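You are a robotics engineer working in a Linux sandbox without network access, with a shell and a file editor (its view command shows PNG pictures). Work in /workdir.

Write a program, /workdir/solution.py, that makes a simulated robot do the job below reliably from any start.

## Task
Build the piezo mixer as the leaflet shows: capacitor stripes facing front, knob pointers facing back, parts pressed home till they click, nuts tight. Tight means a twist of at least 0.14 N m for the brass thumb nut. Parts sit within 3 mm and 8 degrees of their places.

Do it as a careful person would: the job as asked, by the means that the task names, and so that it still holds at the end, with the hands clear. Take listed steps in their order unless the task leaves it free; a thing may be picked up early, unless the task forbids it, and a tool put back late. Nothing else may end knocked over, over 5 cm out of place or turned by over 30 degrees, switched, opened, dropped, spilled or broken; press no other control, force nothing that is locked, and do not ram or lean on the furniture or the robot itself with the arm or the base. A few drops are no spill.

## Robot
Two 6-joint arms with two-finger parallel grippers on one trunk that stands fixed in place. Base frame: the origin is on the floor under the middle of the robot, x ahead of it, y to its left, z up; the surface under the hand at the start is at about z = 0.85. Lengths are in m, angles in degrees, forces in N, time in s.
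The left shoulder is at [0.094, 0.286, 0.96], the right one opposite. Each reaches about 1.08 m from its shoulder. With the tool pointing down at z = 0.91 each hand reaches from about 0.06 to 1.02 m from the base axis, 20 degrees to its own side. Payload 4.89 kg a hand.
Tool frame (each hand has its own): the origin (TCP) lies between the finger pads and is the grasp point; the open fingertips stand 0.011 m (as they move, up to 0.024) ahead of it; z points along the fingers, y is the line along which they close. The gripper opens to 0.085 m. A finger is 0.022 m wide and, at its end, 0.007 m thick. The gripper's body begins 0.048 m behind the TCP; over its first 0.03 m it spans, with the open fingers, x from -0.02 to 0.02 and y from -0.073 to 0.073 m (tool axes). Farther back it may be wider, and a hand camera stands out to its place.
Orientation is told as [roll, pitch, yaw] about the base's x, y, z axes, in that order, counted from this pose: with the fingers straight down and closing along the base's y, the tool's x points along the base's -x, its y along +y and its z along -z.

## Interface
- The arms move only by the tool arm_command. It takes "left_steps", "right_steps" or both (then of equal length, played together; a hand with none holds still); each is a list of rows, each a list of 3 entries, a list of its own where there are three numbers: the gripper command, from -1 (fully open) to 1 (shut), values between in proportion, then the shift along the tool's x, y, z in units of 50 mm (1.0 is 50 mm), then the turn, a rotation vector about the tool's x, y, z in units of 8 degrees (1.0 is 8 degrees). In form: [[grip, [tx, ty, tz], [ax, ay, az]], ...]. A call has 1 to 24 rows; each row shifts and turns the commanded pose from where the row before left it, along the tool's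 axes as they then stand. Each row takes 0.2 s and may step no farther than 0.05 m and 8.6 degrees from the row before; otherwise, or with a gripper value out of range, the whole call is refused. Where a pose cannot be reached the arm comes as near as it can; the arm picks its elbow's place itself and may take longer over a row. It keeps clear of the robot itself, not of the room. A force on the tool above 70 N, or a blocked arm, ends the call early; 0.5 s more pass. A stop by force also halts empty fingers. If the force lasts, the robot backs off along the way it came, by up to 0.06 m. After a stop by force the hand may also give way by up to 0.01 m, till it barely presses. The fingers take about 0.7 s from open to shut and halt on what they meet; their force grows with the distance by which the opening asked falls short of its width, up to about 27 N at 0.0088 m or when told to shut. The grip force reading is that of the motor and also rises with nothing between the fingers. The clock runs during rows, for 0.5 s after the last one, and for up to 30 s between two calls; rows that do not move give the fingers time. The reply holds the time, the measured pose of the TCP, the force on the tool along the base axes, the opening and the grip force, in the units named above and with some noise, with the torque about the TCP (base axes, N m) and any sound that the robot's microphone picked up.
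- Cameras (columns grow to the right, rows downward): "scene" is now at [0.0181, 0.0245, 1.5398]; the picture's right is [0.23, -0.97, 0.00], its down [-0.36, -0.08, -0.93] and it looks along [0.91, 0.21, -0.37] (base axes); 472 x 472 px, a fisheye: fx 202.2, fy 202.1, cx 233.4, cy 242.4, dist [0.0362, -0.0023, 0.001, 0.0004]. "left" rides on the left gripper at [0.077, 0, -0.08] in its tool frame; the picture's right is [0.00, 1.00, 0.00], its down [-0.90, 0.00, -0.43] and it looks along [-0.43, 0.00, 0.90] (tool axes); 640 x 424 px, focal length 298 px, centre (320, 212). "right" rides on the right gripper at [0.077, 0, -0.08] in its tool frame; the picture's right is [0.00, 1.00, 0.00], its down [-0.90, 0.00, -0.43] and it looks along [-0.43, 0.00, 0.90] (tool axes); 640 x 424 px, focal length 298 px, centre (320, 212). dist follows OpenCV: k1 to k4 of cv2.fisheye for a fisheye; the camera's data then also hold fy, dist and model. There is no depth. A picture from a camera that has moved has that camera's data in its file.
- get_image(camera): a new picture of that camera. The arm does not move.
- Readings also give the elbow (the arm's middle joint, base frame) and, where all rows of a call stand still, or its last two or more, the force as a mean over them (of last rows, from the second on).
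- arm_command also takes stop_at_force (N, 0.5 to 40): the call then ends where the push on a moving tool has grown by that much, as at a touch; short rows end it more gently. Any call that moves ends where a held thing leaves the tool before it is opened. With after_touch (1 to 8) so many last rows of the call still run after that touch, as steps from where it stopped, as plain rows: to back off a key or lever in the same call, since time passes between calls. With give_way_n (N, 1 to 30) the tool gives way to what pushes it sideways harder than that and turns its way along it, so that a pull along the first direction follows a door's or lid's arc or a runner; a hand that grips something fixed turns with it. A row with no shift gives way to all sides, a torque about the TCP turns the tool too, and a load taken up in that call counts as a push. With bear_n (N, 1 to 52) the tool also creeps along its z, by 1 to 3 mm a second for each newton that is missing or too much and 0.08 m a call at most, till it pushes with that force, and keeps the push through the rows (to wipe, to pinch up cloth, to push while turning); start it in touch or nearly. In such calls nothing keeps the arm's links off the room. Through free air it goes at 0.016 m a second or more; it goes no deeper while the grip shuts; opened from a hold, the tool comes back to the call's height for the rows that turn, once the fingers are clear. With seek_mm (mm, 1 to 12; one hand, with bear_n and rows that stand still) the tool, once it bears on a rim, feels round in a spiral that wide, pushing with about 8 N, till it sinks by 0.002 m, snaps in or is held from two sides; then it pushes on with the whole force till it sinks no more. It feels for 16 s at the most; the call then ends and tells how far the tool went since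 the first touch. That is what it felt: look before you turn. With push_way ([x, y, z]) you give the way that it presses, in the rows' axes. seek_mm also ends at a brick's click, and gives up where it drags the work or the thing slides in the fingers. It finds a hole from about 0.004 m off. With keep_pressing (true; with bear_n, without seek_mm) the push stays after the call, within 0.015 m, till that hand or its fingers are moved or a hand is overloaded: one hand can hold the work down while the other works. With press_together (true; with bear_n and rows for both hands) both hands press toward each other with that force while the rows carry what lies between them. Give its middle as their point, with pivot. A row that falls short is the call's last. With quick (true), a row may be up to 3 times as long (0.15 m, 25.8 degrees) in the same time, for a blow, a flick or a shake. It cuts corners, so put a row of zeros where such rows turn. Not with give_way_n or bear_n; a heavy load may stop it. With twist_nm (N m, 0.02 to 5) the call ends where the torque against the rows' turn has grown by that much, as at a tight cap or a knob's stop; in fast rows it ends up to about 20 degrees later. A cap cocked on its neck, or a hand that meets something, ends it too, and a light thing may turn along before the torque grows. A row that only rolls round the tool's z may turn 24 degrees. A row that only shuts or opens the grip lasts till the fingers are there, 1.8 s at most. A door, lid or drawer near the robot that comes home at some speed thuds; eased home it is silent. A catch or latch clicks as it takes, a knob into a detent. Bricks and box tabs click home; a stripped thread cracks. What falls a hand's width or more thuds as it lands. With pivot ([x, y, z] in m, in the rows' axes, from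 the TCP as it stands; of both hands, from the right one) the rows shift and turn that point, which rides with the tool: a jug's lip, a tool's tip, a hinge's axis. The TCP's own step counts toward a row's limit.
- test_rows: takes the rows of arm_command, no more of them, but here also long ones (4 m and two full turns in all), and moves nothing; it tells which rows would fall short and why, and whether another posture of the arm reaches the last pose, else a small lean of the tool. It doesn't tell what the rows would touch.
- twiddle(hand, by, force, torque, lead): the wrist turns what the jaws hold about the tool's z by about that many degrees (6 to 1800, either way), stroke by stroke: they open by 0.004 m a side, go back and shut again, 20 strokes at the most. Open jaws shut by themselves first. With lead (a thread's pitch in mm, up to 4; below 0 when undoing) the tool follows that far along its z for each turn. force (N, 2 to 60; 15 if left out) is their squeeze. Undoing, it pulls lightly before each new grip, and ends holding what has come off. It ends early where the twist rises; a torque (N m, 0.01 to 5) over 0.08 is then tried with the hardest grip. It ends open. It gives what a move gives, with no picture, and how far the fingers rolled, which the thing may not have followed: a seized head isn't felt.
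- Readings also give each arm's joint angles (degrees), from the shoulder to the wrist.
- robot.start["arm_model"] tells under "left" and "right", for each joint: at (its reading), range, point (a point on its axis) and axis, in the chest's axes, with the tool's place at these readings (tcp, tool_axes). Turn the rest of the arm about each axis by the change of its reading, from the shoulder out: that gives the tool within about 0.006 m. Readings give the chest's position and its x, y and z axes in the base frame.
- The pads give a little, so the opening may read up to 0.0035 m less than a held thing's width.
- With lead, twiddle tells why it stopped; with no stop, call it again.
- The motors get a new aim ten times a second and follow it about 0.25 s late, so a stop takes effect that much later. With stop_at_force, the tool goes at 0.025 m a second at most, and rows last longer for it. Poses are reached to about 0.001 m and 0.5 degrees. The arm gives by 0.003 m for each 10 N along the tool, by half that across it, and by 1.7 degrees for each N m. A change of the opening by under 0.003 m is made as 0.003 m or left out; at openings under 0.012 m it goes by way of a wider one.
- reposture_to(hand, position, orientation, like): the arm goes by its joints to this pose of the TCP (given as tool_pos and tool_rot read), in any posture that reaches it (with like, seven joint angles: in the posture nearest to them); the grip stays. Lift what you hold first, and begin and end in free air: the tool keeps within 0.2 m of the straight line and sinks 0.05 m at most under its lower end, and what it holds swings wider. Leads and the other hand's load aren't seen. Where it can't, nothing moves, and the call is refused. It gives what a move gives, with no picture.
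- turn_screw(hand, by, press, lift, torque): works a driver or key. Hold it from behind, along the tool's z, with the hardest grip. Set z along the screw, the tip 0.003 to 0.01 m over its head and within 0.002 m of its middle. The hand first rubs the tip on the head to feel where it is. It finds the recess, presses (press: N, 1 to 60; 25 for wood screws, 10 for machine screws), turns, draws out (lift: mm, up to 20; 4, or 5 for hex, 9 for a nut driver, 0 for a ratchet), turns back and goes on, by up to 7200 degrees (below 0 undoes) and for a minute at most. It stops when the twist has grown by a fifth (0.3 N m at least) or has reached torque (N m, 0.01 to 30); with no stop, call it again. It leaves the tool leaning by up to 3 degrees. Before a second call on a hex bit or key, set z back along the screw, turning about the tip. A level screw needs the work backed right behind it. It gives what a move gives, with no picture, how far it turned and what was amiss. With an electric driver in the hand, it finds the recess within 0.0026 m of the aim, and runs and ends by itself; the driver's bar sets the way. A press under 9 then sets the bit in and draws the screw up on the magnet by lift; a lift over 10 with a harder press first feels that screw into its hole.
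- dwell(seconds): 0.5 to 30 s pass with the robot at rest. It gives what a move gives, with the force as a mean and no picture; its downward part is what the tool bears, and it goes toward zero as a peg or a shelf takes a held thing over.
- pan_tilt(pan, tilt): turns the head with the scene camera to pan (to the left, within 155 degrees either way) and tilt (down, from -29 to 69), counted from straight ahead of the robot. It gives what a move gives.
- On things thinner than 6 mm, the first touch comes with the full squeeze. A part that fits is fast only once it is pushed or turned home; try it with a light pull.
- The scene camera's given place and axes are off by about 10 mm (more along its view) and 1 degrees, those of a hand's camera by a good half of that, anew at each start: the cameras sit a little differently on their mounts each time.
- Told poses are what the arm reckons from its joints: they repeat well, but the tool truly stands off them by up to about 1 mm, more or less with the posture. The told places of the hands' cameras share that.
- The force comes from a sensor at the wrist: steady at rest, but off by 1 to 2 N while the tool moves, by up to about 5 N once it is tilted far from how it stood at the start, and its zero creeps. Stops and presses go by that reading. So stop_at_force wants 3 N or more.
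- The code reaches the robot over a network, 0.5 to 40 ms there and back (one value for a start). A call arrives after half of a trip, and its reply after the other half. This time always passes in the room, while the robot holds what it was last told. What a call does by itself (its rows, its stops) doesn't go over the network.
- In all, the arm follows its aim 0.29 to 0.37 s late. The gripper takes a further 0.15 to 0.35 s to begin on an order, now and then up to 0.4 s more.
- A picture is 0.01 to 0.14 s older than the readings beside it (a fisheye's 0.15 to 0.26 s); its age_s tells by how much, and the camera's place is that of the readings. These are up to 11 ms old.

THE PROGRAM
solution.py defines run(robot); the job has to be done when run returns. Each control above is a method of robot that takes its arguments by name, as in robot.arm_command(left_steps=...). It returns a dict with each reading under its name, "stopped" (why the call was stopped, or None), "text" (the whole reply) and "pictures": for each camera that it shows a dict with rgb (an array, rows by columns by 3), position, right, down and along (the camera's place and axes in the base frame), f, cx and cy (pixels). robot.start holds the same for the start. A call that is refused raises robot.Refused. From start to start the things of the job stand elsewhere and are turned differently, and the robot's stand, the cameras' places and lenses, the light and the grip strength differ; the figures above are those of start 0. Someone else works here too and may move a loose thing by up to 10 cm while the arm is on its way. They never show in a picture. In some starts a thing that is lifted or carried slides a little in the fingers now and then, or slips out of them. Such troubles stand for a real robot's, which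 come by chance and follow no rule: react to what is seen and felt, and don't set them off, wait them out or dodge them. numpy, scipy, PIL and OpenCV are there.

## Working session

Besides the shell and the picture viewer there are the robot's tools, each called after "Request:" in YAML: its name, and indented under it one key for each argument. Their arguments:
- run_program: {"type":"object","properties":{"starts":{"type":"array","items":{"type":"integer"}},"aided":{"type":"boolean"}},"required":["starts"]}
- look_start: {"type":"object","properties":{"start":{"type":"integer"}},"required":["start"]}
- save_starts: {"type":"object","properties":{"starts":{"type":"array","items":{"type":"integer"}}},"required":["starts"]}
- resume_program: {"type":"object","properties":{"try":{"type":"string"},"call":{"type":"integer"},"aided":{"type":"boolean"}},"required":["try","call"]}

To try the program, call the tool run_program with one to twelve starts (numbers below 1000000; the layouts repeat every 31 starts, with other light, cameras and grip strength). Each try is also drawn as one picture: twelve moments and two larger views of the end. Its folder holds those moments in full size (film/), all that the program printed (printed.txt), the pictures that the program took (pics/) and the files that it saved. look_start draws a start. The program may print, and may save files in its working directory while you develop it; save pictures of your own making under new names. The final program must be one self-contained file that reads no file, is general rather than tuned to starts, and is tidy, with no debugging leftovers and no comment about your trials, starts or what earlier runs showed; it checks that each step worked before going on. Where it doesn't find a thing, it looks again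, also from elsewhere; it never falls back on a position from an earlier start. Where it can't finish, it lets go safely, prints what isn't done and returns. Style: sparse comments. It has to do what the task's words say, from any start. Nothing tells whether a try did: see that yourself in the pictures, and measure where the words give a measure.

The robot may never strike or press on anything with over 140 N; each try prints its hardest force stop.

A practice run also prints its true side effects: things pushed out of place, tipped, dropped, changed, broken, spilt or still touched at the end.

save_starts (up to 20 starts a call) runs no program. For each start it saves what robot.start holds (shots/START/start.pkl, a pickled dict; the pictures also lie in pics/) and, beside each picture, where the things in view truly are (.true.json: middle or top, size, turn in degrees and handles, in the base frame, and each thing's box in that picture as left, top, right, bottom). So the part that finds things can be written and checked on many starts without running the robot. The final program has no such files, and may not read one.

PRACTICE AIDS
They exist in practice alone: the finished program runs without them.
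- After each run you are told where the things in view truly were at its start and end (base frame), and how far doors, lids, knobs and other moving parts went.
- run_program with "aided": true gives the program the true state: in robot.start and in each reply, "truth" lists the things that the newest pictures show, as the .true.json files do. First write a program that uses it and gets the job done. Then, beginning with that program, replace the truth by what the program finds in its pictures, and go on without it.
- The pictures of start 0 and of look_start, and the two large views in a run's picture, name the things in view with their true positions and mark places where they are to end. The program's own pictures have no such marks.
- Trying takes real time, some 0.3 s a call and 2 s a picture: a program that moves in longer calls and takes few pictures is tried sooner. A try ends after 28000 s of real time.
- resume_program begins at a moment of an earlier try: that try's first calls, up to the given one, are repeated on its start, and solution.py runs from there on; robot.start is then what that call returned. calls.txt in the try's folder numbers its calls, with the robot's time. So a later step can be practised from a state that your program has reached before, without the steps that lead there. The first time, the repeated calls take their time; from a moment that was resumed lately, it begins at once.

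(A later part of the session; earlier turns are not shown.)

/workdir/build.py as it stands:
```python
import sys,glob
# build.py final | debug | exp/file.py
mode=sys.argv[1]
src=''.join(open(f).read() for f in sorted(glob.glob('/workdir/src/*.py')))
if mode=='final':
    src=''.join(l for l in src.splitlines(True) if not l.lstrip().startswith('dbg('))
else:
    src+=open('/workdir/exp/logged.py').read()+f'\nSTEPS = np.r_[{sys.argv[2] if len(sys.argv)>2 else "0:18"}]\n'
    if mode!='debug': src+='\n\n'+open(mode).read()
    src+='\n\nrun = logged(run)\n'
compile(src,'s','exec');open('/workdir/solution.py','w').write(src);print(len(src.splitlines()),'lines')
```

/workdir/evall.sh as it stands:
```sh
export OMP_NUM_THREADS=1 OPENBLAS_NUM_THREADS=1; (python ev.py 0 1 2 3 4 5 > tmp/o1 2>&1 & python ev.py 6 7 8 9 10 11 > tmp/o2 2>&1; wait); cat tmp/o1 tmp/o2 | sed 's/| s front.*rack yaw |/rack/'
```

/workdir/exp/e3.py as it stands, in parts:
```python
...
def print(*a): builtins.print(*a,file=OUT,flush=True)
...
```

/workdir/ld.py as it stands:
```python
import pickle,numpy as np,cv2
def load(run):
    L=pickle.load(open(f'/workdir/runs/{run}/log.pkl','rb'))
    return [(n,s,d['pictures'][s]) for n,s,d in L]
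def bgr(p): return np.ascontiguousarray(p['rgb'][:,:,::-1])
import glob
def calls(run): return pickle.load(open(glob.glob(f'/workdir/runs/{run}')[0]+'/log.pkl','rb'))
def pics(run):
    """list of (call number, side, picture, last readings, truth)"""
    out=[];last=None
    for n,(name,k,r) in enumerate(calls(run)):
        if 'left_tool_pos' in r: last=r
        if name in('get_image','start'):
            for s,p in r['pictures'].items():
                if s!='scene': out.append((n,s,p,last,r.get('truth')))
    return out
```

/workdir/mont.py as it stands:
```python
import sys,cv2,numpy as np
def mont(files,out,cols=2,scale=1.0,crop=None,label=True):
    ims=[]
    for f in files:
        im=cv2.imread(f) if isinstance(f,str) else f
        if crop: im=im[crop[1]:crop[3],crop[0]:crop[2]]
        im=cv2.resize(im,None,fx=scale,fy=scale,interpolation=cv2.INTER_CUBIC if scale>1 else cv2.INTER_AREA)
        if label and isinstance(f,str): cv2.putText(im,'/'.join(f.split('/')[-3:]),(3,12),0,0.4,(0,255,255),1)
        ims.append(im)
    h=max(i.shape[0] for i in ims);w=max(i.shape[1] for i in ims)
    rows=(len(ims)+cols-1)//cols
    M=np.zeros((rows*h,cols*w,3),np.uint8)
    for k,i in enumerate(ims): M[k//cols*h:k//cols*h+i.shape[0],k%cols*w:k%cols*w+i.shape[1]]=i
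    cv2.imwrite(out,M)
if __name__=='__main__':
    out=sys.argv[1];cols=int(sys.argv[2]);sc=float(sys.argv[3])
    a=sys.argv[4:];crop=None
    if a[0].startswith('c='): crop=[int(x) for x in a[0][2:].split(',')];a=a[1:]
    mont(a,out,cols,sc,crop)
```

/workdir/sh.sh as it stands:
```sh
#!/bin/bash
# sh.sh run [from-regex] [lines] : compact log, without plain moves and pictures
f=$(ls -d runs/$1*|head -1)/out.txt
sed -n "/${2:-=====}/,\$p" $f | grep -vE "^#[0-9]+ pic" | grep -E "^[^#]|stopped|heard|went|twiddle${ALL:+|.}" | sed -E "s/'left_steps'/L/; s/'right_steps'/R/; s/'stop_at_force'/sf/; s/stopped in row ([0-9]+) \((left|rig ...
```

```bash
cd /workdir && export OMP_NUM_THREADS=1 PYTHONPATH=/workdir:$PYTHONPATH; time bash evall.sh 2>&1 | cut -c1-260
```

```text
0 | 24 rack -90 | red knob d[-0. -2.  0.] tilt 0/0 yaw -18
1 | 23 rack -89 | red knob d[ 2. -1.  0.] tilt 0/0 yaw -16
2 | 27 rack -90 | battery d[-0. -5. -1.] tilt 0/0 yaw 0 | capacitor d[-2. -5. -0.] tilt 0/0 yaw 4 | blue card d[-1. -5. -0.] tilt 90/90 yaw -2 | yellow knob d[ 1. -1.  0.] tilt 0/0 yaw 26 | green knob d[ 0. -1.  0.] tilt 0/0 yaw 20 | blue knob d[-0. -0.  0.] t
3 | 37 rack -96
4 | 33 rack -90
5 | 38 rack -92 | panel d[-2.  1.  4.] tilt 0/0 yaw 0 | nut d[ 4.  3. -0.] tilt 0/0 yaw 0 | red knob d[3. 4. 0.] tilt 0/0 yaw -16 | yellow knob d[3. 3. 0.] tilt 0/0 yaw -13
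6 | 19 rack -89
7 | 23 rack -94 | yellow card d[-8.  7.  7.] tilt 124/39 yaw 0 | nut d[-0.  5. -0.] tilt 0/0 yaw 0
8 | 33 rack -90 | capacitor d[-4. -2. -0.] tilt 0/0 yaw 3 | capacitor d[-4. -1. -0.] tilt 0/0 yaw 2 | module d[-6. -3. -0.] tilt 0/0 yaw -1 | red card d[-5. -3. -0.] tilt 90/90 yaw -1 | yellow card d[-5. -2. -0.] tilt 90/90 yaw 0 | panel d[ 1.  1. -0.] tilt 0/
9 | 26 rack -86 | chassis d[ 4.  0. -1.] tilt 0/0 yaw -1 | battery d[ 4.  3. -0.] tilt 0/0 yaw 0 | red card d[ 2.  5. -0.] tilt 90/90 yaw 1 | yellow card d[ 2.  2. -2.] tilt 75/77 yaw 0 | blue card d[ 3.  4. -0.] tilt 90/90 yaw -1 | yellow knob d[ 1. -2.  0.] 
10 | 38 rack -90 | red knob d[1. 0. 0.] tilt 0/0 yaw -15
11 | 29 rack -82 | module d[ 4.  2. -3.] tilt 180/7 yaw 0 | yellow knob d[-2.  1.  0.] tilt 0/0 yaw 19
real	3m13.043s
user	6m1.473s
sys	0m6.363s
```

```bash
cd /workdir && python build.py debug 8,9,11,13,17
```

```text
2037 lines
```

Request:
run_program:
  starts: [4,5,6]
  aided: true

```text
start 4: the program ran to its end; ended at 786 s after 389 calls; force stops 0; side effects: none; picture: runs/011_start4/film.png
truly, at the start (base frame, m): mixer chassis middle [0.634, 0.27, 0.887], turned -151.0 degrees; mixer panel middle [0.891, 0.269, 0.872], turned -87.0 degrees; block battery middle [0.885, 0.585, 0.859], turned 75.0 degrees; purple capacitor middle [0.719, 0.568, 0.873], turned -90.0 degrees; purple capacitor middle [0.719, 0.472, 0.873], turned -90.0 degrees; orange output module middle [0.551, 0.449, 0.862], turned 9.0 degrees; red channel card middle [0.622, 0.466, 0.856], turned -104.0 degrees; yellow channel card middle [0.888, 0.439, 0.856], turned -156.0 degrees; green channel card middle [0.954, 0.45, 0.856], turned 66.0 degrees; blue channel card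 middle [0.723, 0.636, 0.856], turned -149.0 degrees; brass thumb nut middle [0.647, 0.089, 0.855], turned -118.0 degrees; brass thumb nut middle [0.725, 0.027, 0.855], turned -79.0 degrees; brass thumb nut middle [0.764, 0.1, 0.855], turned -102.0 degrees; brass thumb nut middle [0.646, 0.017, 0.855], turned 171.0 degrees; red level knob middle [0.775, 0.022, 0.858], turned -61.0 degrees; yellow level knob middle [0.862, 0.072, 0.858], turned -65.0 degrees
truly, at the end (base frame, m): mixer chassis middle [0.632, 0.271, 0.887], turned -151.0 degrees; mixer panel middle [0.632, 0.272, 0.92], turned -151.0 degrees; orange output module middle [0.551, 0.449, 0.862], turned 9.0 degrees; red channel card middle [0.622, 0.466, 0.856], turned -104.0 degrees; brass thumb nut middle [0.647, 0.089, 0.855], turned -118.0 degrees; brass thumb nut middle [0.449, 0.099, 0.855], turned -94.0 degrees; brass thumb nut middle [0.646, 0.017, 0.855], turned 171.0 degrees; green level knob middle [0.722, 0.095, 0.858], turned 157.0 degrees; blue level knob middle [0.689, -0.061, 0.858], turned -17.0 degrees; sponge middle [0.7, -0.33, 0.866]; battery tester middle [0.71, -0.47, 0.861], turned -90.0 degrees
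Stopped: the nut didn't get into its seat. Not done: nut, nut, red knob, black knob
real 1279 cpu 141 from 20:01:52

start 5: the program ran to its end; ended at 692 s after 315 calls; force stops 0; side effects: none; picture: runs/011_start5/film.png
truly, at the start (base frame, m): mixer chassis middle [0.604, 0.165, 0.887], turned -54.0 degrees; mixer panel middle [0.845, 0.162, 0.872], turned -90.0 degrees; block battery middle [0.584, 0.557, 0.859], turned 26.0 degrees; purple capacitor middle [0.712, 0.457, 0.873], turned -93.0 degrees; purple capacitor middle [0.708, 0.361, 0.873], turned -93.0 degrees; orange output module middle [0.501, 0.358, 0.862], turned -16.0 degrees; red channel card middle [0.471, 0.469, 0.856], turned -74.0 degrees; yellow channel card middle [0.75, 0.553, 0.856], turned -139.0 degrees; green channel card middle [0.573, 0.372, 0.856], turned 95.0 degrees; blue channel card middle [0.894, 0.384, 0.856], turned 63.0 degrees; brass thumb nut middle [0.649, -0.013, 0.855], turned -86.0 degrees; brass thumb nut middle [0.588, -0.09, 0.855], turned -59.0 degrees; brass thumb nut middle [0.588, -0.024, 0.855], turned -70.0 degrees; brass thumb nut middle [0.706, -0.072, 0.855], turned 131.0 degrees; red level knob middle [0.756, -0.082, 0.858], turned -41.0 degrees; yellow level knob middle [0.828, -0.045, 0.858], turned -169.0 degrees
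truly, at the end (base frame, m): mixer chassis middle [0.601, 0.167, 0.887], turned -59.0 degrees; mixer panel middle [0.601, 0.167, 0.92], turned -59.0 degrees; block battery middle [0.584, 0.557, 0.859], turned 26.0 degrees; orange output module middle [0.501, 0.358, 0.862], turned -16.0 degrees; red channel card middle [0.471, 0.469, 0.856], turned -74.0 degrees; green channel card middle [0.573, 0.372, 0.856], turned 95.0 degrees; brass thumb nut middle [0.487, 0.235, 0.929], turned 115.0 degrees; brass thumb nut middle [0.487, 0.235, 0.919], turned 105.0 degrees; brass thumb nut middle [0.687, -0.002, 0.855], turned -178.0 degrees; blue level knob middle [0.668, -0.161, 0.858], turned -35.0 degrees; pink parts rack middle [0.746, 0.408, 0.857], turned -93.0 degrees; sponge middle [0.65, -0.43, 0.866]; panel rest middle [0.845, 0.162, 0.856], turned -90.0 degrees; battery tester middle [0.66, -0.57, 0.861], turned -90.0 degrees
Stopped: the nut met something above its seat. Not done: nut, nut, red knob, black knob
real 1245 cpu 62 from 20:01:50

start 6: the program ran to its end; ended at 1596 s after 560 calls; force stops 0; side effects: none; picture: runs/011_start6/film.png
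truly, at the start (base frame, m): mixer chassis middle [0.516, 0.15, 0.887], turned -3.0 degrees; mixer panel middle [0.748, 0.175, 0.872], turned -90.0 degrees; block battery middle [0.632, 0.346, 0.859], turned -162.0 degrees; purple capacitor middle [0.462, 0.469, 0.873], turned -90.0 degrees; purple capacitor middle [0.463, 0.373, 0.873], turned -90.0 degrees; orange output module middle [0.607, 0.478, 0.862], turned 63.0 degrees; red channel card middle [0.605, 0.538, 0.856], turned -161.0 degrees; yellow channel card middle [0.743, 0.505, 0.856], turned 94.0 degrees; green channel card middle [0.727, 0.377, 0.856], turned -103.0 degrees; blue channel card middle [0.752, 0.436, 0.856], turned 85.0 degrees; brass thumb nut middle [0.506, -0.031, 0.855], turned -113.0 degrees; brass thumb nut middle [0.551, 0.001, 0.855], turned 115.0 degrees; brass thumb nut middle [0.592, -0.025, 0.855], turned -92.0 degrees; brass thumb nut middle [0.616, 0.017, 0.855], turned -105.0 degrees; red level knob middle [0.688, -0.1, 0.858], turned -63.0 degrees; yellow level knob middle [0.763, -0.036, 0.858], turned 28.0 degrees
truly, at the end (base frame, m): mixer chassis middle [0.513, 0.151, 0.887], turned -1.0 degrees; mixer panel middle [0.513, 0.15, 0.92], turned -1.0 degrees; block battery middle [0.632, 0.346, 0.859], turned -162.0 degrees; purple capacitor middle [0.462, 0.469, 0.873], turned -90.0 degrees; orange output module middle [0.607, 0.478, 0.862], turned 63.0 degrees; red channel card middle [0.605, 0.538, 0.856], turned -161.0 degrees; brass thumb nut middle [0.421, 0.01, 0.855], turned 31.0 degrees; brass thumb nut middle [0.395, 0.09, 0.917], turned 138.0 degrees; brass thumb nut middle [0.396, 0.088, 0.927], turned 95.0 degrees; brass thumb nut middle [0.616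, 0.017, 0.855], turned -105.0 degrees; red level knob middle [0.688, -0.1, 0.858], turned -63.0 degrees; green level knob middle [0.6, -0.069, 0.858], turned -121.0 degrees; pink parts rack middle [0.498, 0.421, 0.857], turned -90.0 degrees
Stopped: the nut didn't find its seat. Not done: nut, nut, red knob, black knob
real 3286 cpu 70 from 20:01:52
```

```bash
cd /workdir && W=165 ./sh.sh 011_start4 ===== 75
```

```text
===== panel cpu 35
plan panel True [('left', (0.2), ([0 , 6.5, 25.7, 0 , 0 , -10 ]))]
 track panel [0.2 0.2 -1.3 -0.1 0.1 -0.2] f0.85 l1.92 86488 E[1.4 1.1 -0.1] tilt 0/0 yaw -0.2
 track panel [0 0.2 0.2 0 0 0 ] f0.80 l1.90 132052 E[1.4 1.2 0.1] tilt 0/0 yaw -0.2
 held panel [0.1 0.2 0 0 0 -0.3] f0.66 l1.83 E[1.4 0.1 0.1] tilt 0/0 yaw -0.2
 held panel [0.5 0.2 0 0 0 0 ] f0.69 l1.57 E[0.5 0.1 -0.4] tilt 0/0 yaw -0.3
 track chassis [-0.7 -0.3 0 0 0 0 ] f0.63 l0.99 45992 E[0.9 -0.1 0 ] tilt 0/0 yaw -0.4
 seat6 [0 0 0.4 0.1 0 0 ]
 held panel [0.1 0.2 -0.1 0 0 -0.1] f0.68 l1.64 E[1 -0.2 -0.6] tilt 0/0 yaw -0.3
 track chassis [0 0 0 0 0 0] f0.00 l0.00 0 E[0.9 -0.1 0 ] tilt 0/0 yaw -0.4
 seat6 [0 0 0 0 0 0]
 settle [-0.4 -0.2 0.1 0 -0.1 0 ]
 settle [-0.4 -0.2 0.1 0 -0.1 0 ]
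#29 t86.7 {L: 6, 'bear_n': 12, 'seek_mm': 4} p[0.6383, 0.2583, 0.9326] F[-3.8, 8.2, 5.9] w53.8 g29.2 went: [0.0001, -0.0049, -0.0023]
 pressed False [0.8 -4.8 -1.7 0.4 0.1 -2.9] E[1.8 -1 -2.5] tilt 0/0 yaw 0.8
 held panel [1.2 0.1 0 0 0 0.1] f0.36 l1.61 E[1.5 0.1 -2.7] tilt 0/0 yaw 0.6
 SLID panel [1.6 -0.1 -2.6 0 -0.3 0.3] f0.67 l1.63 E[1.2 0.4 0 ] tilt 0/0 yaw 0.4
 held panel [-0.3 0 0 0 0 0.2] f0.69 l1.58 E[1 0.3 -0.7] tilt 0/0 yaw 0.4
 track chassis [0.4 -3 0 0 0 -3.2] f0.66 l0.93 41152 E[1.4 -0.1 0 ] tilt 0/0 yaw 0.4
 seat6 [-0.1 -0.1 0.4 0.1 0 0 ]
 held panel [0.3 -0.1 0 0 0 0 ] f0.69 l1.62 E[0.6 0 -0.2] tilt 0/0 yaw 0.4
 track chassis [0 0 0 0 0 0] f0.00 l0.00 0 E[1.4 -0.1 0 ] tilt 0/0 yaw 0.4
 seat6 [0 0 0 0 0 0]
 settle [-0.4 -0.2 -0.1 -0.2 0.4 0 ]
 settle [-0.4 -0.2 -0.1 -0.2 0.4 0 ]
#39 t115.5 {L: 6, 'bear_n': 12, 'seek_mm': 4} p[0.6358, 0.2616, 0.9327] F[4.2, -3.0, 4.2] w53.8 g29.2 went: [-0.003, 0.0027, 0.0]
 pressed False [-2.9 2.5 0.9 -0.5 -0.2 0.8] E[0.4 0.5 0.1] tilt 0/0 yaw 0.2
 held panel [-0.4 0.1 0 0 0.1 0 ] f0.67 l1.58 E[0.3 0.1 -0.1] tilt 1/0 yaw 0.2
 held panel [0.2 0.1 0 0 0.1 0.1] f0.69 l1.56 E[0.3 -0.1 -0.5] tilt 0/1 yaw 0.2
 track chassis [-2 2.4 0 0 0 0.9] f0.66 l0.71 44731 E[1.3 0.3 0 ] tilt 0/0 yaw 0.3
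 seat6 [0 0 0.4 0 0 0 ]
 held panel [-0.2 0.2 0 0 0 0 ] f0.67 l1.65 E[0.6 0.1 -0.6] tilt 0/0 yaw 0.1
 track chassis [0.1 -0.1 0 0 0 -0.1] f0.95 l0.00 0 E[1.4 0.2 0 ] tilt 0/0 yaw 0.2
 seat6 [0.1 -0.1 0 0 0 -0.1]
 settle [0.1 0.7 0 0 0.4 0.4]
 settle [0.2 -0.3 0.2 0.2 -0.1 -0.1]
#50 t146.1 {L: 6, 'bear_n': 12, 'seek_mm': 4} p[0.6367, 0.2629, 0.9327] F[-7.1, 5.6, 6.5] w53.8 g29.7 went: [0.0003, 0.0021, 0.0001]
 pressed False [-0.1 1.3 0.9 0.3 0.1 3 ] E[0.3 0.6 0 ] tilt 0/0 yaw 0.3
 held panel [-0.6 0 -0.1 0 -0.1 0 ] f0.66 l1.58 E[0.7 0 0 ] tilt 0/0 yaw 0.3
 track chassis [-0.3 1.5 0 0 0 2.9] f0.50 l-1.03 6881 E[1 0.8 0 ] tilt 0/0 yaw 0.2
 seated panel [0.5 1 0.8 -0.1 0 3 ] f0.78 l1.87 136442 E[0.8 0.3 0 ] tilt 0/0 yaw 0.3
===== nut cpu 42
found chassis [633.2 270 889.9] [0 0 10] True 1.9 E[1.2 0 0 ] tilt 0/0 yaw 0.3
plan nut True [('left', (0.8), ([0 , 0 , 26.3, 0 , 0 , -10 ]))]
 track nut [-1.1 1.2 0 0 0 0 ] f0.89 l1.76 757 E[0.3 1 0 ] tilt 0/0 yaw 0.0
 track nut [0.3 -0.3 0 0 0 0 ] f0.87 l1.84 1339 E[0.7 0.8 0 ] tilt 0/0 yaw 0.0
 held nut [0.2 0.6 0 0 0 0 ] f0.87 l1.75 E[0.8 0.8 0 ] tilt 0/0 yaw 0.0
 held nut [-0.1 -0.8 0 0 0 0 ] f0.63 l1.46 E[-0.2 0.1 0.2] tilt 0/0 yaw 0.0
 track chassis [-0.8 0.4 0 0 0 0.1] f0.55 l1.84 75383 E[0.4 0.4 0 ] tilt 0/0 yaw 0.4
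 seat6 [0 0.1 0.2 0 0.1 0 ]
 held nut [-0.2 -0.4 0 0 0 0 ] f0.87 l1.56 E[0.9 0.6 0 ] tilt 0/0 yaw 0.0
 track chassis [-0.6 0.3 0 0 0 0.1] f0.52 l1.88 79754 E[-0.2 0.7 0 ] tilt 0/0 yaw 0.5
 seat6 [0 -0.2 -0.3 0 0.1 0 ]
 settle [-0.2 -0.1 0.3 0 -0.3 0 ]
 settle [-0.2 -0.1 0.3 0 -0.3 0 ]
#75 t193.0 {L: 6, 'bear_n': 8, 'seek_mm': 4} p[0.704, 0.3823, 0.9423] F[2.2, 0.7, -0.3] w20.7 g30.1 went: [0.0014, 0.0001, -0.0007] SANK
 pressed False [1.3 0.6 5.2 -0.1 0.1 -0.4] E[0.5 0.8 -1.1] tilt 0/0 yaw 0.0
#79 t204.8 {L: 6, sf: 4} p[0.7031, 0.3821, 0.9412] F[-0.7, -0.1, -0.1] w19.9 g30.2 STOP@3
 stroke True [0.6 4.1 0.4] -165.8 E[-0.8 0.8 -1.2] tilt 0/0 yaw 0.0
 stroke True [0.5 3 0.7] -165.7 E[-0.8 -0.2 -1.3] tilt 1/0 yaw 0.0
 stroke True [0.5 2 0.7] -166.0 E[-1.1 -0.1 -2.3] tilt 1/0 yaw 0.0
#95 t238.4 {L: 14, 'bear_n': 4, 'twist_nm': 0.1} p[0.7042, 0.3822, 0.9366] F[1.2, 0.4, 1.3] w20.3 g27.6 the torque grew by the amount asked
 stroke False [1.2 2 0.7] 122.9 E[-0.8 1.4 -2.3] tilt 1/0 yaw 0.0
#96 t247.8twiddle {'hand': 'left', 'by': 180, 'torque': 0.2, 'lead': 1.25} p[0.704, 0.3828, 0.9366] F[0.0, -0.1, 0.2] w31.2 g0.1 fingers rolled: 180.0 strokes: 2
#97 t266.1twiddle {'hand': 'left', 'by': 180, 'torque': 0.17, 'lead': 1.25} p[0.7039, 0.3828, 0.9367] F[0.0, -0.5, 0.2] w31.2 g0.2 fingers rolled: 180.0 strokes: 3
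TROUBLE the nut didn't come tight
found nut [704.2 382.2 920.1] [6.7 6.6 3.6] False 1.11 E[0.2 0.2 1.1] tilt 68/0 yaw 0.0
plan nut False [('left', (0.8), ([0 , 0 , 26.3, 0 , 0 , -10 ]))]
 track nut [-0.5 0.9 0 0 0 0 ] f0.89 l1.79 751 E[1.3 0.3 0 ] tilt 0/0 yaw 0.0
 track nut [0.1 0.2 0 0 0 0 ] f0.88 l1.83 1350 E[1.4 0.6 0 ] tilt 0/0 yaw 0.0
#115 t303.3 {L: 12, sf: 4} p[0.4491, 0.0996, 0.8759] F[0.4, 0.1, 1.2] w20.7 g29.5 STOP@9
found nut [449.3 100 855 ] [0 0 10] True 1.8 E[1.3 1 0 ] tilt 0/0 yaw 0.0
plan nut False [('left', (0.8), ([0 , 0 , 26.3, 0 , 0 , -10 ]))]
 track nut [0.1 -0.1 0 0 0 0 ] f0.90 l1.80 756 E[1.4 0.8 0 ] tilt 0/0 yaw 0.0
 track nut [-0.1 -0.1 0 0 0 0 ] f0.89 l1.83 1355 E[1.3 0.7 0 ] tilt 0/0 yaw 0.0
```

```bash
cd /workdir && export OMP_NUM_THREADS=1 PYTHONPATH=/workdir:$PYTHONPATH; cat > tr.py <<'EOF'
"tr.py run name from to : per call: tool, force, torque and the truth of the nearest thing of that name"
from dev import *
run,name,a,b=sys.argv[1:5];C=calls(run)
for n in range(int(a),int(b)+1):
    nm,k,r=C[n]
    if nm=='get_image': continue
    s=k.get('hand') or ('left' if 'left_steps' in k else 'right');p=np.array(r[s+'_tool_pos'])
    c=[t for t in r.get('truth') or [] if name in t['name']];t=min(c,key=lambda t:np.linalg.norm(t['centre']-p)) if c else None
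    o=','.join(f'{x[:4]}{len(y) if "steps" in x else y}' for x,y in k.items() if x not in('push_way','hand'))
    print(n,f"t{r['time']:.0f}",o,(p*1000).round(1).tolist(),f"j{r[s+'_joint angles'][-1]:.0f}",'F',r[s+'_force'],'Mz',r[s+'_torque'][2],f"w{r[s+'_gripper_width']*1000:.1f}",t and (np.round(np.array(t['centre'])*1000,1).tolist(),t['yaw'],t['tilt']),(r['stopped'] or '')[-30:],r.get('heard') or '')
EOF
python tr.py 011_start4 nut 74 97 | sed 's/, /,/g'
```

```text
74 t187 left1,stop6 [702.5,381.4,948.4] j161 F [0.4,0.2,0.2] Mz 0.01 w20.7 ([703.0,381.0,927.0],-169.0,0)  
75 t193 left6,bear8,seek4 [704.0,382.3,942.3] j160 F [2.2,0.7,-0.3] Mz -0.04 w20.7 ([704.0,382.0,922.0],-165.0,0) d pose is now the measured one 
76 t194 left2,bear4 [704.0,382.2,942.3] j160 F [2.2,1.3,6.3] Mz -0.05 w20.7 ([704.0,382.0,922.0],-165.0,0)  
77 t200 left24,bear4,twis0.1 [704.2,382.2,941.5] j-31 F [-2.1,-3.8,5.2] Mz 0.04 w19.9 ([704.0,382.0,921.0],13.0,0)  
78 t204 left17,bear4,twis0.1 [703.1,382.1,941.2] j-166 F [-2.6,-0.6,4.7] Mz 0.04 w19.9 ([704.0,382.0,921.0],-122.0,0)  
79 t205 left6,stop4 [703.1,382.1,941.2] j-166 F [-0.7,-0.1,-0.1] Mz 0.0 w19.9 ([704.0,382.0,921.0],-122.0,0) ,as far along as the tool got 
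80 t206 left2,bear2 [703.2,382.1,941.2] j-166 F [-3.4,-0.4,2.3] Mz 0.01 w19.9 ([704.0,382.0,921.0],-122.0,0)  
81 t208 left1 [703.1,382.1,941.2] j-166 F [0.3,0.1,0.4] Mz 0.02 w27.3 ([704.0,382.0,921.0],-122.0,0)  
82 t208 left1 [705.0,382.6,940.1] j-166 F [0.0,-0.1,0.0] Mz 0.01 w27.3 ([704.0,382.0,921.0],-122.0,0)  
83 t212 left14 [705.1,382.5,939.8] j166 F [0.5,0.0,0.4] Mz 0.02 w27.3 ([704.0,382.0,921.0],-122.0,0)  
84 t214 left1 [705.0,382.2,939.9] j166 F [0.2,-1.7,1.0] Mz 0.0 w20.7 ([704.0,382.0,921.0],-121.0,0)  
85 t218 left14,bear4,twis0.1 [705.1,382.5,938.8] j-166 F [-0.4,-0.6,2.8] Mz 0.04 w19.9 ([704.0,382.0,920.0],-86.0,0)  
86 t220 left1 [705.1,382.6,937.9] j-166 F [0.0,0.0,0.7] Mz 0.02 w27.3 ([704.0,382.0,920.0],-86.0,0)  
87 t221 left1 [705.1,382.6,937.8] j-166 F [-0.2,0.1,0.8] Mz 0.02 w27.3 ([704.0,382.0,920.0],-86.0,0)  
88 t224 left14 [705.1,382.5,937.8] j166 F [0.2,0.2,0.2] Mz 0.01 w27.3 ([704.0,382.0,920.0],-86.0,0)  
89 t226 left1 [705.1,382.3,937.9] j166 F [-0.3,-0.6,0.4] Mz 0.02 w20.7 ([704.0,382.0,920.0],-86.0,0)  
90 t230 left14,bear4,twis0.1 [704.6,382.5,936.9] j-166 F [-0.8,-0.3,4.7] Mz 0.04 w19.9 ([704.0,382.0,920.0],-51.0,0)  
91 t231 left1 [704.6,382.5,936.9] j-166 F [0.4,-0.2,0.3] Mz 0.01 w26.9 ([704.0,382.0,920.0],-51.0,0)  
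92 t232 left1 [704.4,383.0,936.4] j-166 F [0.5,-1.0,2.9] Mz 0.0 w27.3 ([704.0,382.0,920.0],-51.0,0)  
93 t236 left14 [704.6,382.8,936.4] j166 F [1.1,0.2,3.2] Mz -0.02 w27.3 ([704.0,382.0,920.0],-51.0,0)  
94 t237 left1 [704.5,382.3,936.6] j166 F [1.6,-2.5,3.3] Mz 0.02 w20.7 ([704.0,382.0,920.0],-51.0,0)  
95 t238 left14,bear4,twis0.1 [704.2,382.2,936.6] j123 F [1.2,0.4,1.3] Mz -0.04 w20.3 ([704.0,382.0,920.0],-93.0,0) d pose is now the measured one 
96 t248 by180,torq0.2,lead1.25 [704.0,382.8,936.6] j-56 F [0.0,-0.1,0.2] Mz 0.02 w31.2 ([704.0,382.0,919.0],94.0,0)  
97 t266 by180,torq0.17,lead1.25 [703.9,382.8,936.7] j-56 F [0.0,-0.5,0.2] Mz 0.02 w31.2 ([704.0,382.0,919.0],-84.0,0)  
```

```bash
cd /workdir && for s in 5 6; do W=150 ./sh.sh 011_start$s ===== 400 | sed '/===== nut/q' | grep -E "went|pressed|SLID|TROUBLE|seated|track chas" ; done; export PYTHONPATH=/workdir:$PYTHONPATH; python tr.py 011_start5 panel 27 31 | sed 's/, /,/g';  W=150 ./sh.sh 011_start6 "===== nut" 400 | grep -E "went|stroke|TROUBLE|twiddle" | head -24
```

```text
 track chassis [0.3 1.3 0 0 0 -0.3] f0.63 l1.08 38847 E[0.2 0.2 0 ] tilt 0/0 yaw -0.3
 track chassis [0 0 0 0 0 0] f0.00 l0.00 0 E[0.2 0.2 0 ] tilt 0/0 yaw -0.3
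#29 t86.5 {L: 6, 'bear_n': 12, 'seek_mm': 4} p[0.6074, 0.1675, 0.9327] F[3.2, 1.1, 1.3] w54.1 g25.6 went: [-0.0016, -0.0015, -0.0022]
 pressed False [-1.8 -1 -1.5 0.2 -0.3 -3.5] E[1.4 0.2 -2.3] tilt 0/0 yaw 0.2
 SLID panel [1.1 -0.1 -2.7 0 0.2 0.2] f0.66 l1.70 E[0.4 -0.4 0.3] tilt 0/0 yaw 0.2
 track chassis [-3.2 0.1 0 0 0 -3.4] f0.62 l0.77 38491 E[0 0.3 0 ] tilt 0/0 yaw 0.3
 track chassis [0 0 0 0 0 0] f0.00 l0.00 0 E[0 0.3 0 ] tilt 0/0 yaw 0.3
#41 t106.1 {L: 6, 'bear_n': 12, 'seek_mm': 4} p[0.6046, 0.1699, 0.9326] F[0.0, 0.5, -1.8] w54.1 g25.4 went: [-0.0028, 0.0015, 0.0001] SANK
 pressed False [-2.2 0.9 1.1 -0.1 0 -0.7] E[-0.2 0.2 -0.7] tilt 0/0 yaw -0.4
 track chassis [-1.3 0.4 0 0 0 -0.2] f0.40 l-0.85 4809 E[-0.3 -0.4 0 ] tilt 0/0 yaw 0.1
 seated panel [-2 0.5 1 0.1 0 -0.3] f0.76 l1.75 131968 E[0 -0.3 0.2] tilt 0/0 yaw -0.1
 track chassis [-0.1 1.8 0 0 0 0 ] f0.66 l1.04 40181 E[0.2 0.3 0 ] tilt 0/0 yaw -0.6
 track chassis [0 0 0 0 0 0] f0.00 l0.00 0 E[0.2 0.3 0 ] tilt 0/0 yaw -0.6
#29 t86.4 {L: 6, 'bear_n': 12, 'seek_mm': 4} p[0.513, 0.1597, 0.9318] F[-4.1, 2.0, 3.2] w54.4 g42.8 went: [-0.0038, 0.0017, -0.0022]
 pressed False [-3.1 1.7 -2 0 0 3.6] E[0.1 1 -3.9] tilt 0/0 yaw 1.1
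 SLID panel [0.1 0 -2.4 0 -0.2 0.4] f0.63 l1.66 E[-0.1 0.7 -1.3] tilt 0/0 yaw 0.1
 track chassis [-2.5 0.4 0 0 0 3.1] f0.40 l-0.96 6848 E[0.7 0.6 0 ] tilt 0/0 yaw -0.4
 seated panel [-1.9 0.4 0.7 0.1 0.2 3.5] f0.74 l1.91 147875 E[0.4 0.7 -0.2] tilt 0/0 yaw -0.0
28 t68 left1,stop6 [608.8,168.8,949.4] j48 F [-0.2,0.3,-2.3] Mz 0.01 w54.1 ([604.0,165.0,935.0],-54.0,0)  
29 t86 left6,bear12,seek4 [607.4,167.5,932.7] j44 F [3.2,1.1,1.3] Mz -0.5 w54.1 ([601.0,164.0,920.0],-58.0,0)  
30 t88 left6,bear12 [607.2,167.6,932.6] j44 F [0.1,3.0,10.5] Mz -0.4 w54.1 ([601.0,164.0,920.0],-58.0,0)  
#52 t118.8 {L: 6, 'bear_n': 8, 'seek_mm': 4} p[0.3957, 0.0898, 0.9427] F[-0.9, 2.7, 1.7] w19.9 g42.4 went: [-0.0011, 0.0022, 0.0] SANK
 stroke True [1.9 3.9 0.5] -166.2 E[0.3 0.2 -1.3] tilt 0/0 yaw 0.0
 stroke True [2 3 0.9] -166.3 E[0.4 0.4 -1.2] tilt 1/0 yaw 0.0
 stroke True [2.1 2.3 1.4] -166.1 E[0.4 0.4 -2 ] tilt 1/0 yaw 0.0
 stroke False [2.3 2 1.4] -1.4 E[0.2 0.6 -1.3] tilt 1/0 yaw 0.0
#73 t187.6twiddle {'hand': 'left', 'by': 180, 'torque': 0.2, 'lead': 1.25} p[0.3959, 0.0902, 0.9361] F[0.1, -0.4, 0.3] w31.6 g0.0 fingers rolled: 180.
#74 t205.7twiddle {'hand': 'left', 'by': 180, 'torque': 0.17, 'lead': 1.25} p[0.3951, 0.0903, 0.9362] F[-0.5, 0.1, 0.5] w31.6 g0.1 fingers rolled: 180
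TROUBLE the nut didn't come tight
#100 t256.7 {R: 6, 'bear_n': 8, 'seek_mm': 4} p[0.3934, 0.0897, 0.95] F[-0.7, 2.9, 6.7] w20.8 g42.1 went: [-0.0001, 0.0003, -0.0002]
#114 t306.1 {R: 6, 'bear_n': 8, 'seek_mm': 4} p[0.3935, 0.0888, 0.9494] F[-1.0, 1.7, 8.2] w20.8 g43.1 went: [0.0001, -0.0001, -0.0002]
#129 t356.4 {R: 6, 'bear_n': 8, 'seek_mm': 4} p[0.3935, 0.0884, 0.9489] F[-1.2, 3.7, 7.4] w20.8 g42.4 went: [0.0002, 0.0, -0.0001]
#144 t406.4 {R: 6, 'bear_n': 8, 'seek_mm': 4} p[0.3941, 0.0884, 0.9481] F[-1.3, 1.2, 8.8] w20.8 g42.4 went: [0.0, 0.0003, -0.0004]
TROUBLE the nut didn't find its seat
#180 t483.1 {L: 6, 'bear_n': 8, 'seek_mm': 4} p[0.3968, 0.0895, 0.9471] F[-2.3, 0.6, 6.4] w19.9 g42.2 went: [0.0004, 0.0002, -0.0007]
#194 t533.7 {L: 6, 'bear_n': 8, 'seek_mm': 4} p[0.396, 0.0885, 0.9469] F[0.0, 3.3, 6.1] w19.9 g43.1 went: [0.0001, -0.0005, -0.0001]
#207 t582.9 {L: 6, 'bear_n': 8, 'seek_mm': 4} p[0.3966, 0.0878, 0.9466] F[1.7, -0.4, 7.9] w19.9 g42.7 went: [-0.0001, -0.0007, -0.0002]
#221 t632.4 {L: 6, 'bear_n': 8, 'seek_mm': 4} p[0.3971, 0.0879, 0.9466] F[2.4, 2.2, 7.6] w19.9 g42.7 went: [0.0, 0.0, -0.0001]
TROUBLE the nut didn't find its seat
#259 t711.8 {R: 6, 'bear_n': 8, 'seek_mm': 4} p[0.3941, 0.089, 0.9481] F[0.8, 0.5, 9.2] w19.9 g42.0 went: [0.0002, -0.0004, -0.0001]
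#274 t762.1 {R: 6, 'bear_n': 8, 'seek_mm': 4} p[0.3943, 0.0887, 0.9479] F[-2.9, 2.9, 7.3] w19.9 g42.9 went: [0.0004, 0.0, -0.0001]
#289 t812.3 {R: 6, 'bear_n': 8, 'seek_mm': 4} p[0.3938, 0.0882, 0.9478] F[-1.7, -2.8, 10.4] w19.9 g42.7 went: [0.0, -0.0007, -0.0001]
#304 t864.2 {R: 6, 'bear_n': 8, 'seek_mm': 4} p[0.3948, 0.0889, 0.9479] F[-1.3, 0.2, 9.5] w19.9 g42.6 went: [0.0, -0.0005, -0.0001]
TROUBLE the nut didn't find its seat
#345 t957.8 {L: 6, 'bear_n': 8, 'seek_mm': 4} p[0.3934, 0.0921, 0.9479] F[0.9, 1.1, 7.3] w20.4 g42.7 went: [0.0002, -0.0006, -0.0004]
```

```bash
cd /workdir && grep -E "twiddle" runs/006_start0/out.txt | cut -c1-420 | tail -4; grep -E "twiddle" runs/011_start4/out.txt | cut -c150-420 | head -2; grep -E "twist_nm" runs/006_start0/out.txt | cut -c1-300 | tail -3
```

```text
#356 t750.1 twiddle {'hand': 'left', 'by': 720, 'lead': 1.5, 'torque': 0.2} p[0.7569, 0.1128, 0.9453] F[-0.7, 1.7, 0.9] w31.2 g0.1 fingers rolled: 720.0 strokes: 5
#357 t801.6 twiddle {'hand': 'left', 'by': 720, 'lead': 1.5, 'torque': 0.2} p[0.757, 0.1126, 0.9442] F[-0.6, 0.9, 0.2] w31.2 g0.0 fingers rolled: 720.0 strokes: 5
#358 t852.6 twiddle {'hand': 'left', 'by': 720, 'lead': 1.5, 'torque': 0.2} p[0.7573, 0.1131, 0.9425] F[-0.8, 1.3, 0.6] w31.2 g0.1 fingers rolled: 720.0 strokes: 5
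#359 t876.1 twiddle {'hand': 'left', 'by': 720, 'lead': 1.5, 'torque': 0.2} p[0.7573, 0.1129, 0.9424] F[-1.3, 0.9, 0.4] w31.2 g0.0 fingers rolled: 79.0 strokes: 3 stopped: the twist at the wrist rose to the torque asked for
d: 180.0 strokes: 2
led: 180.0 strokes: 3
```

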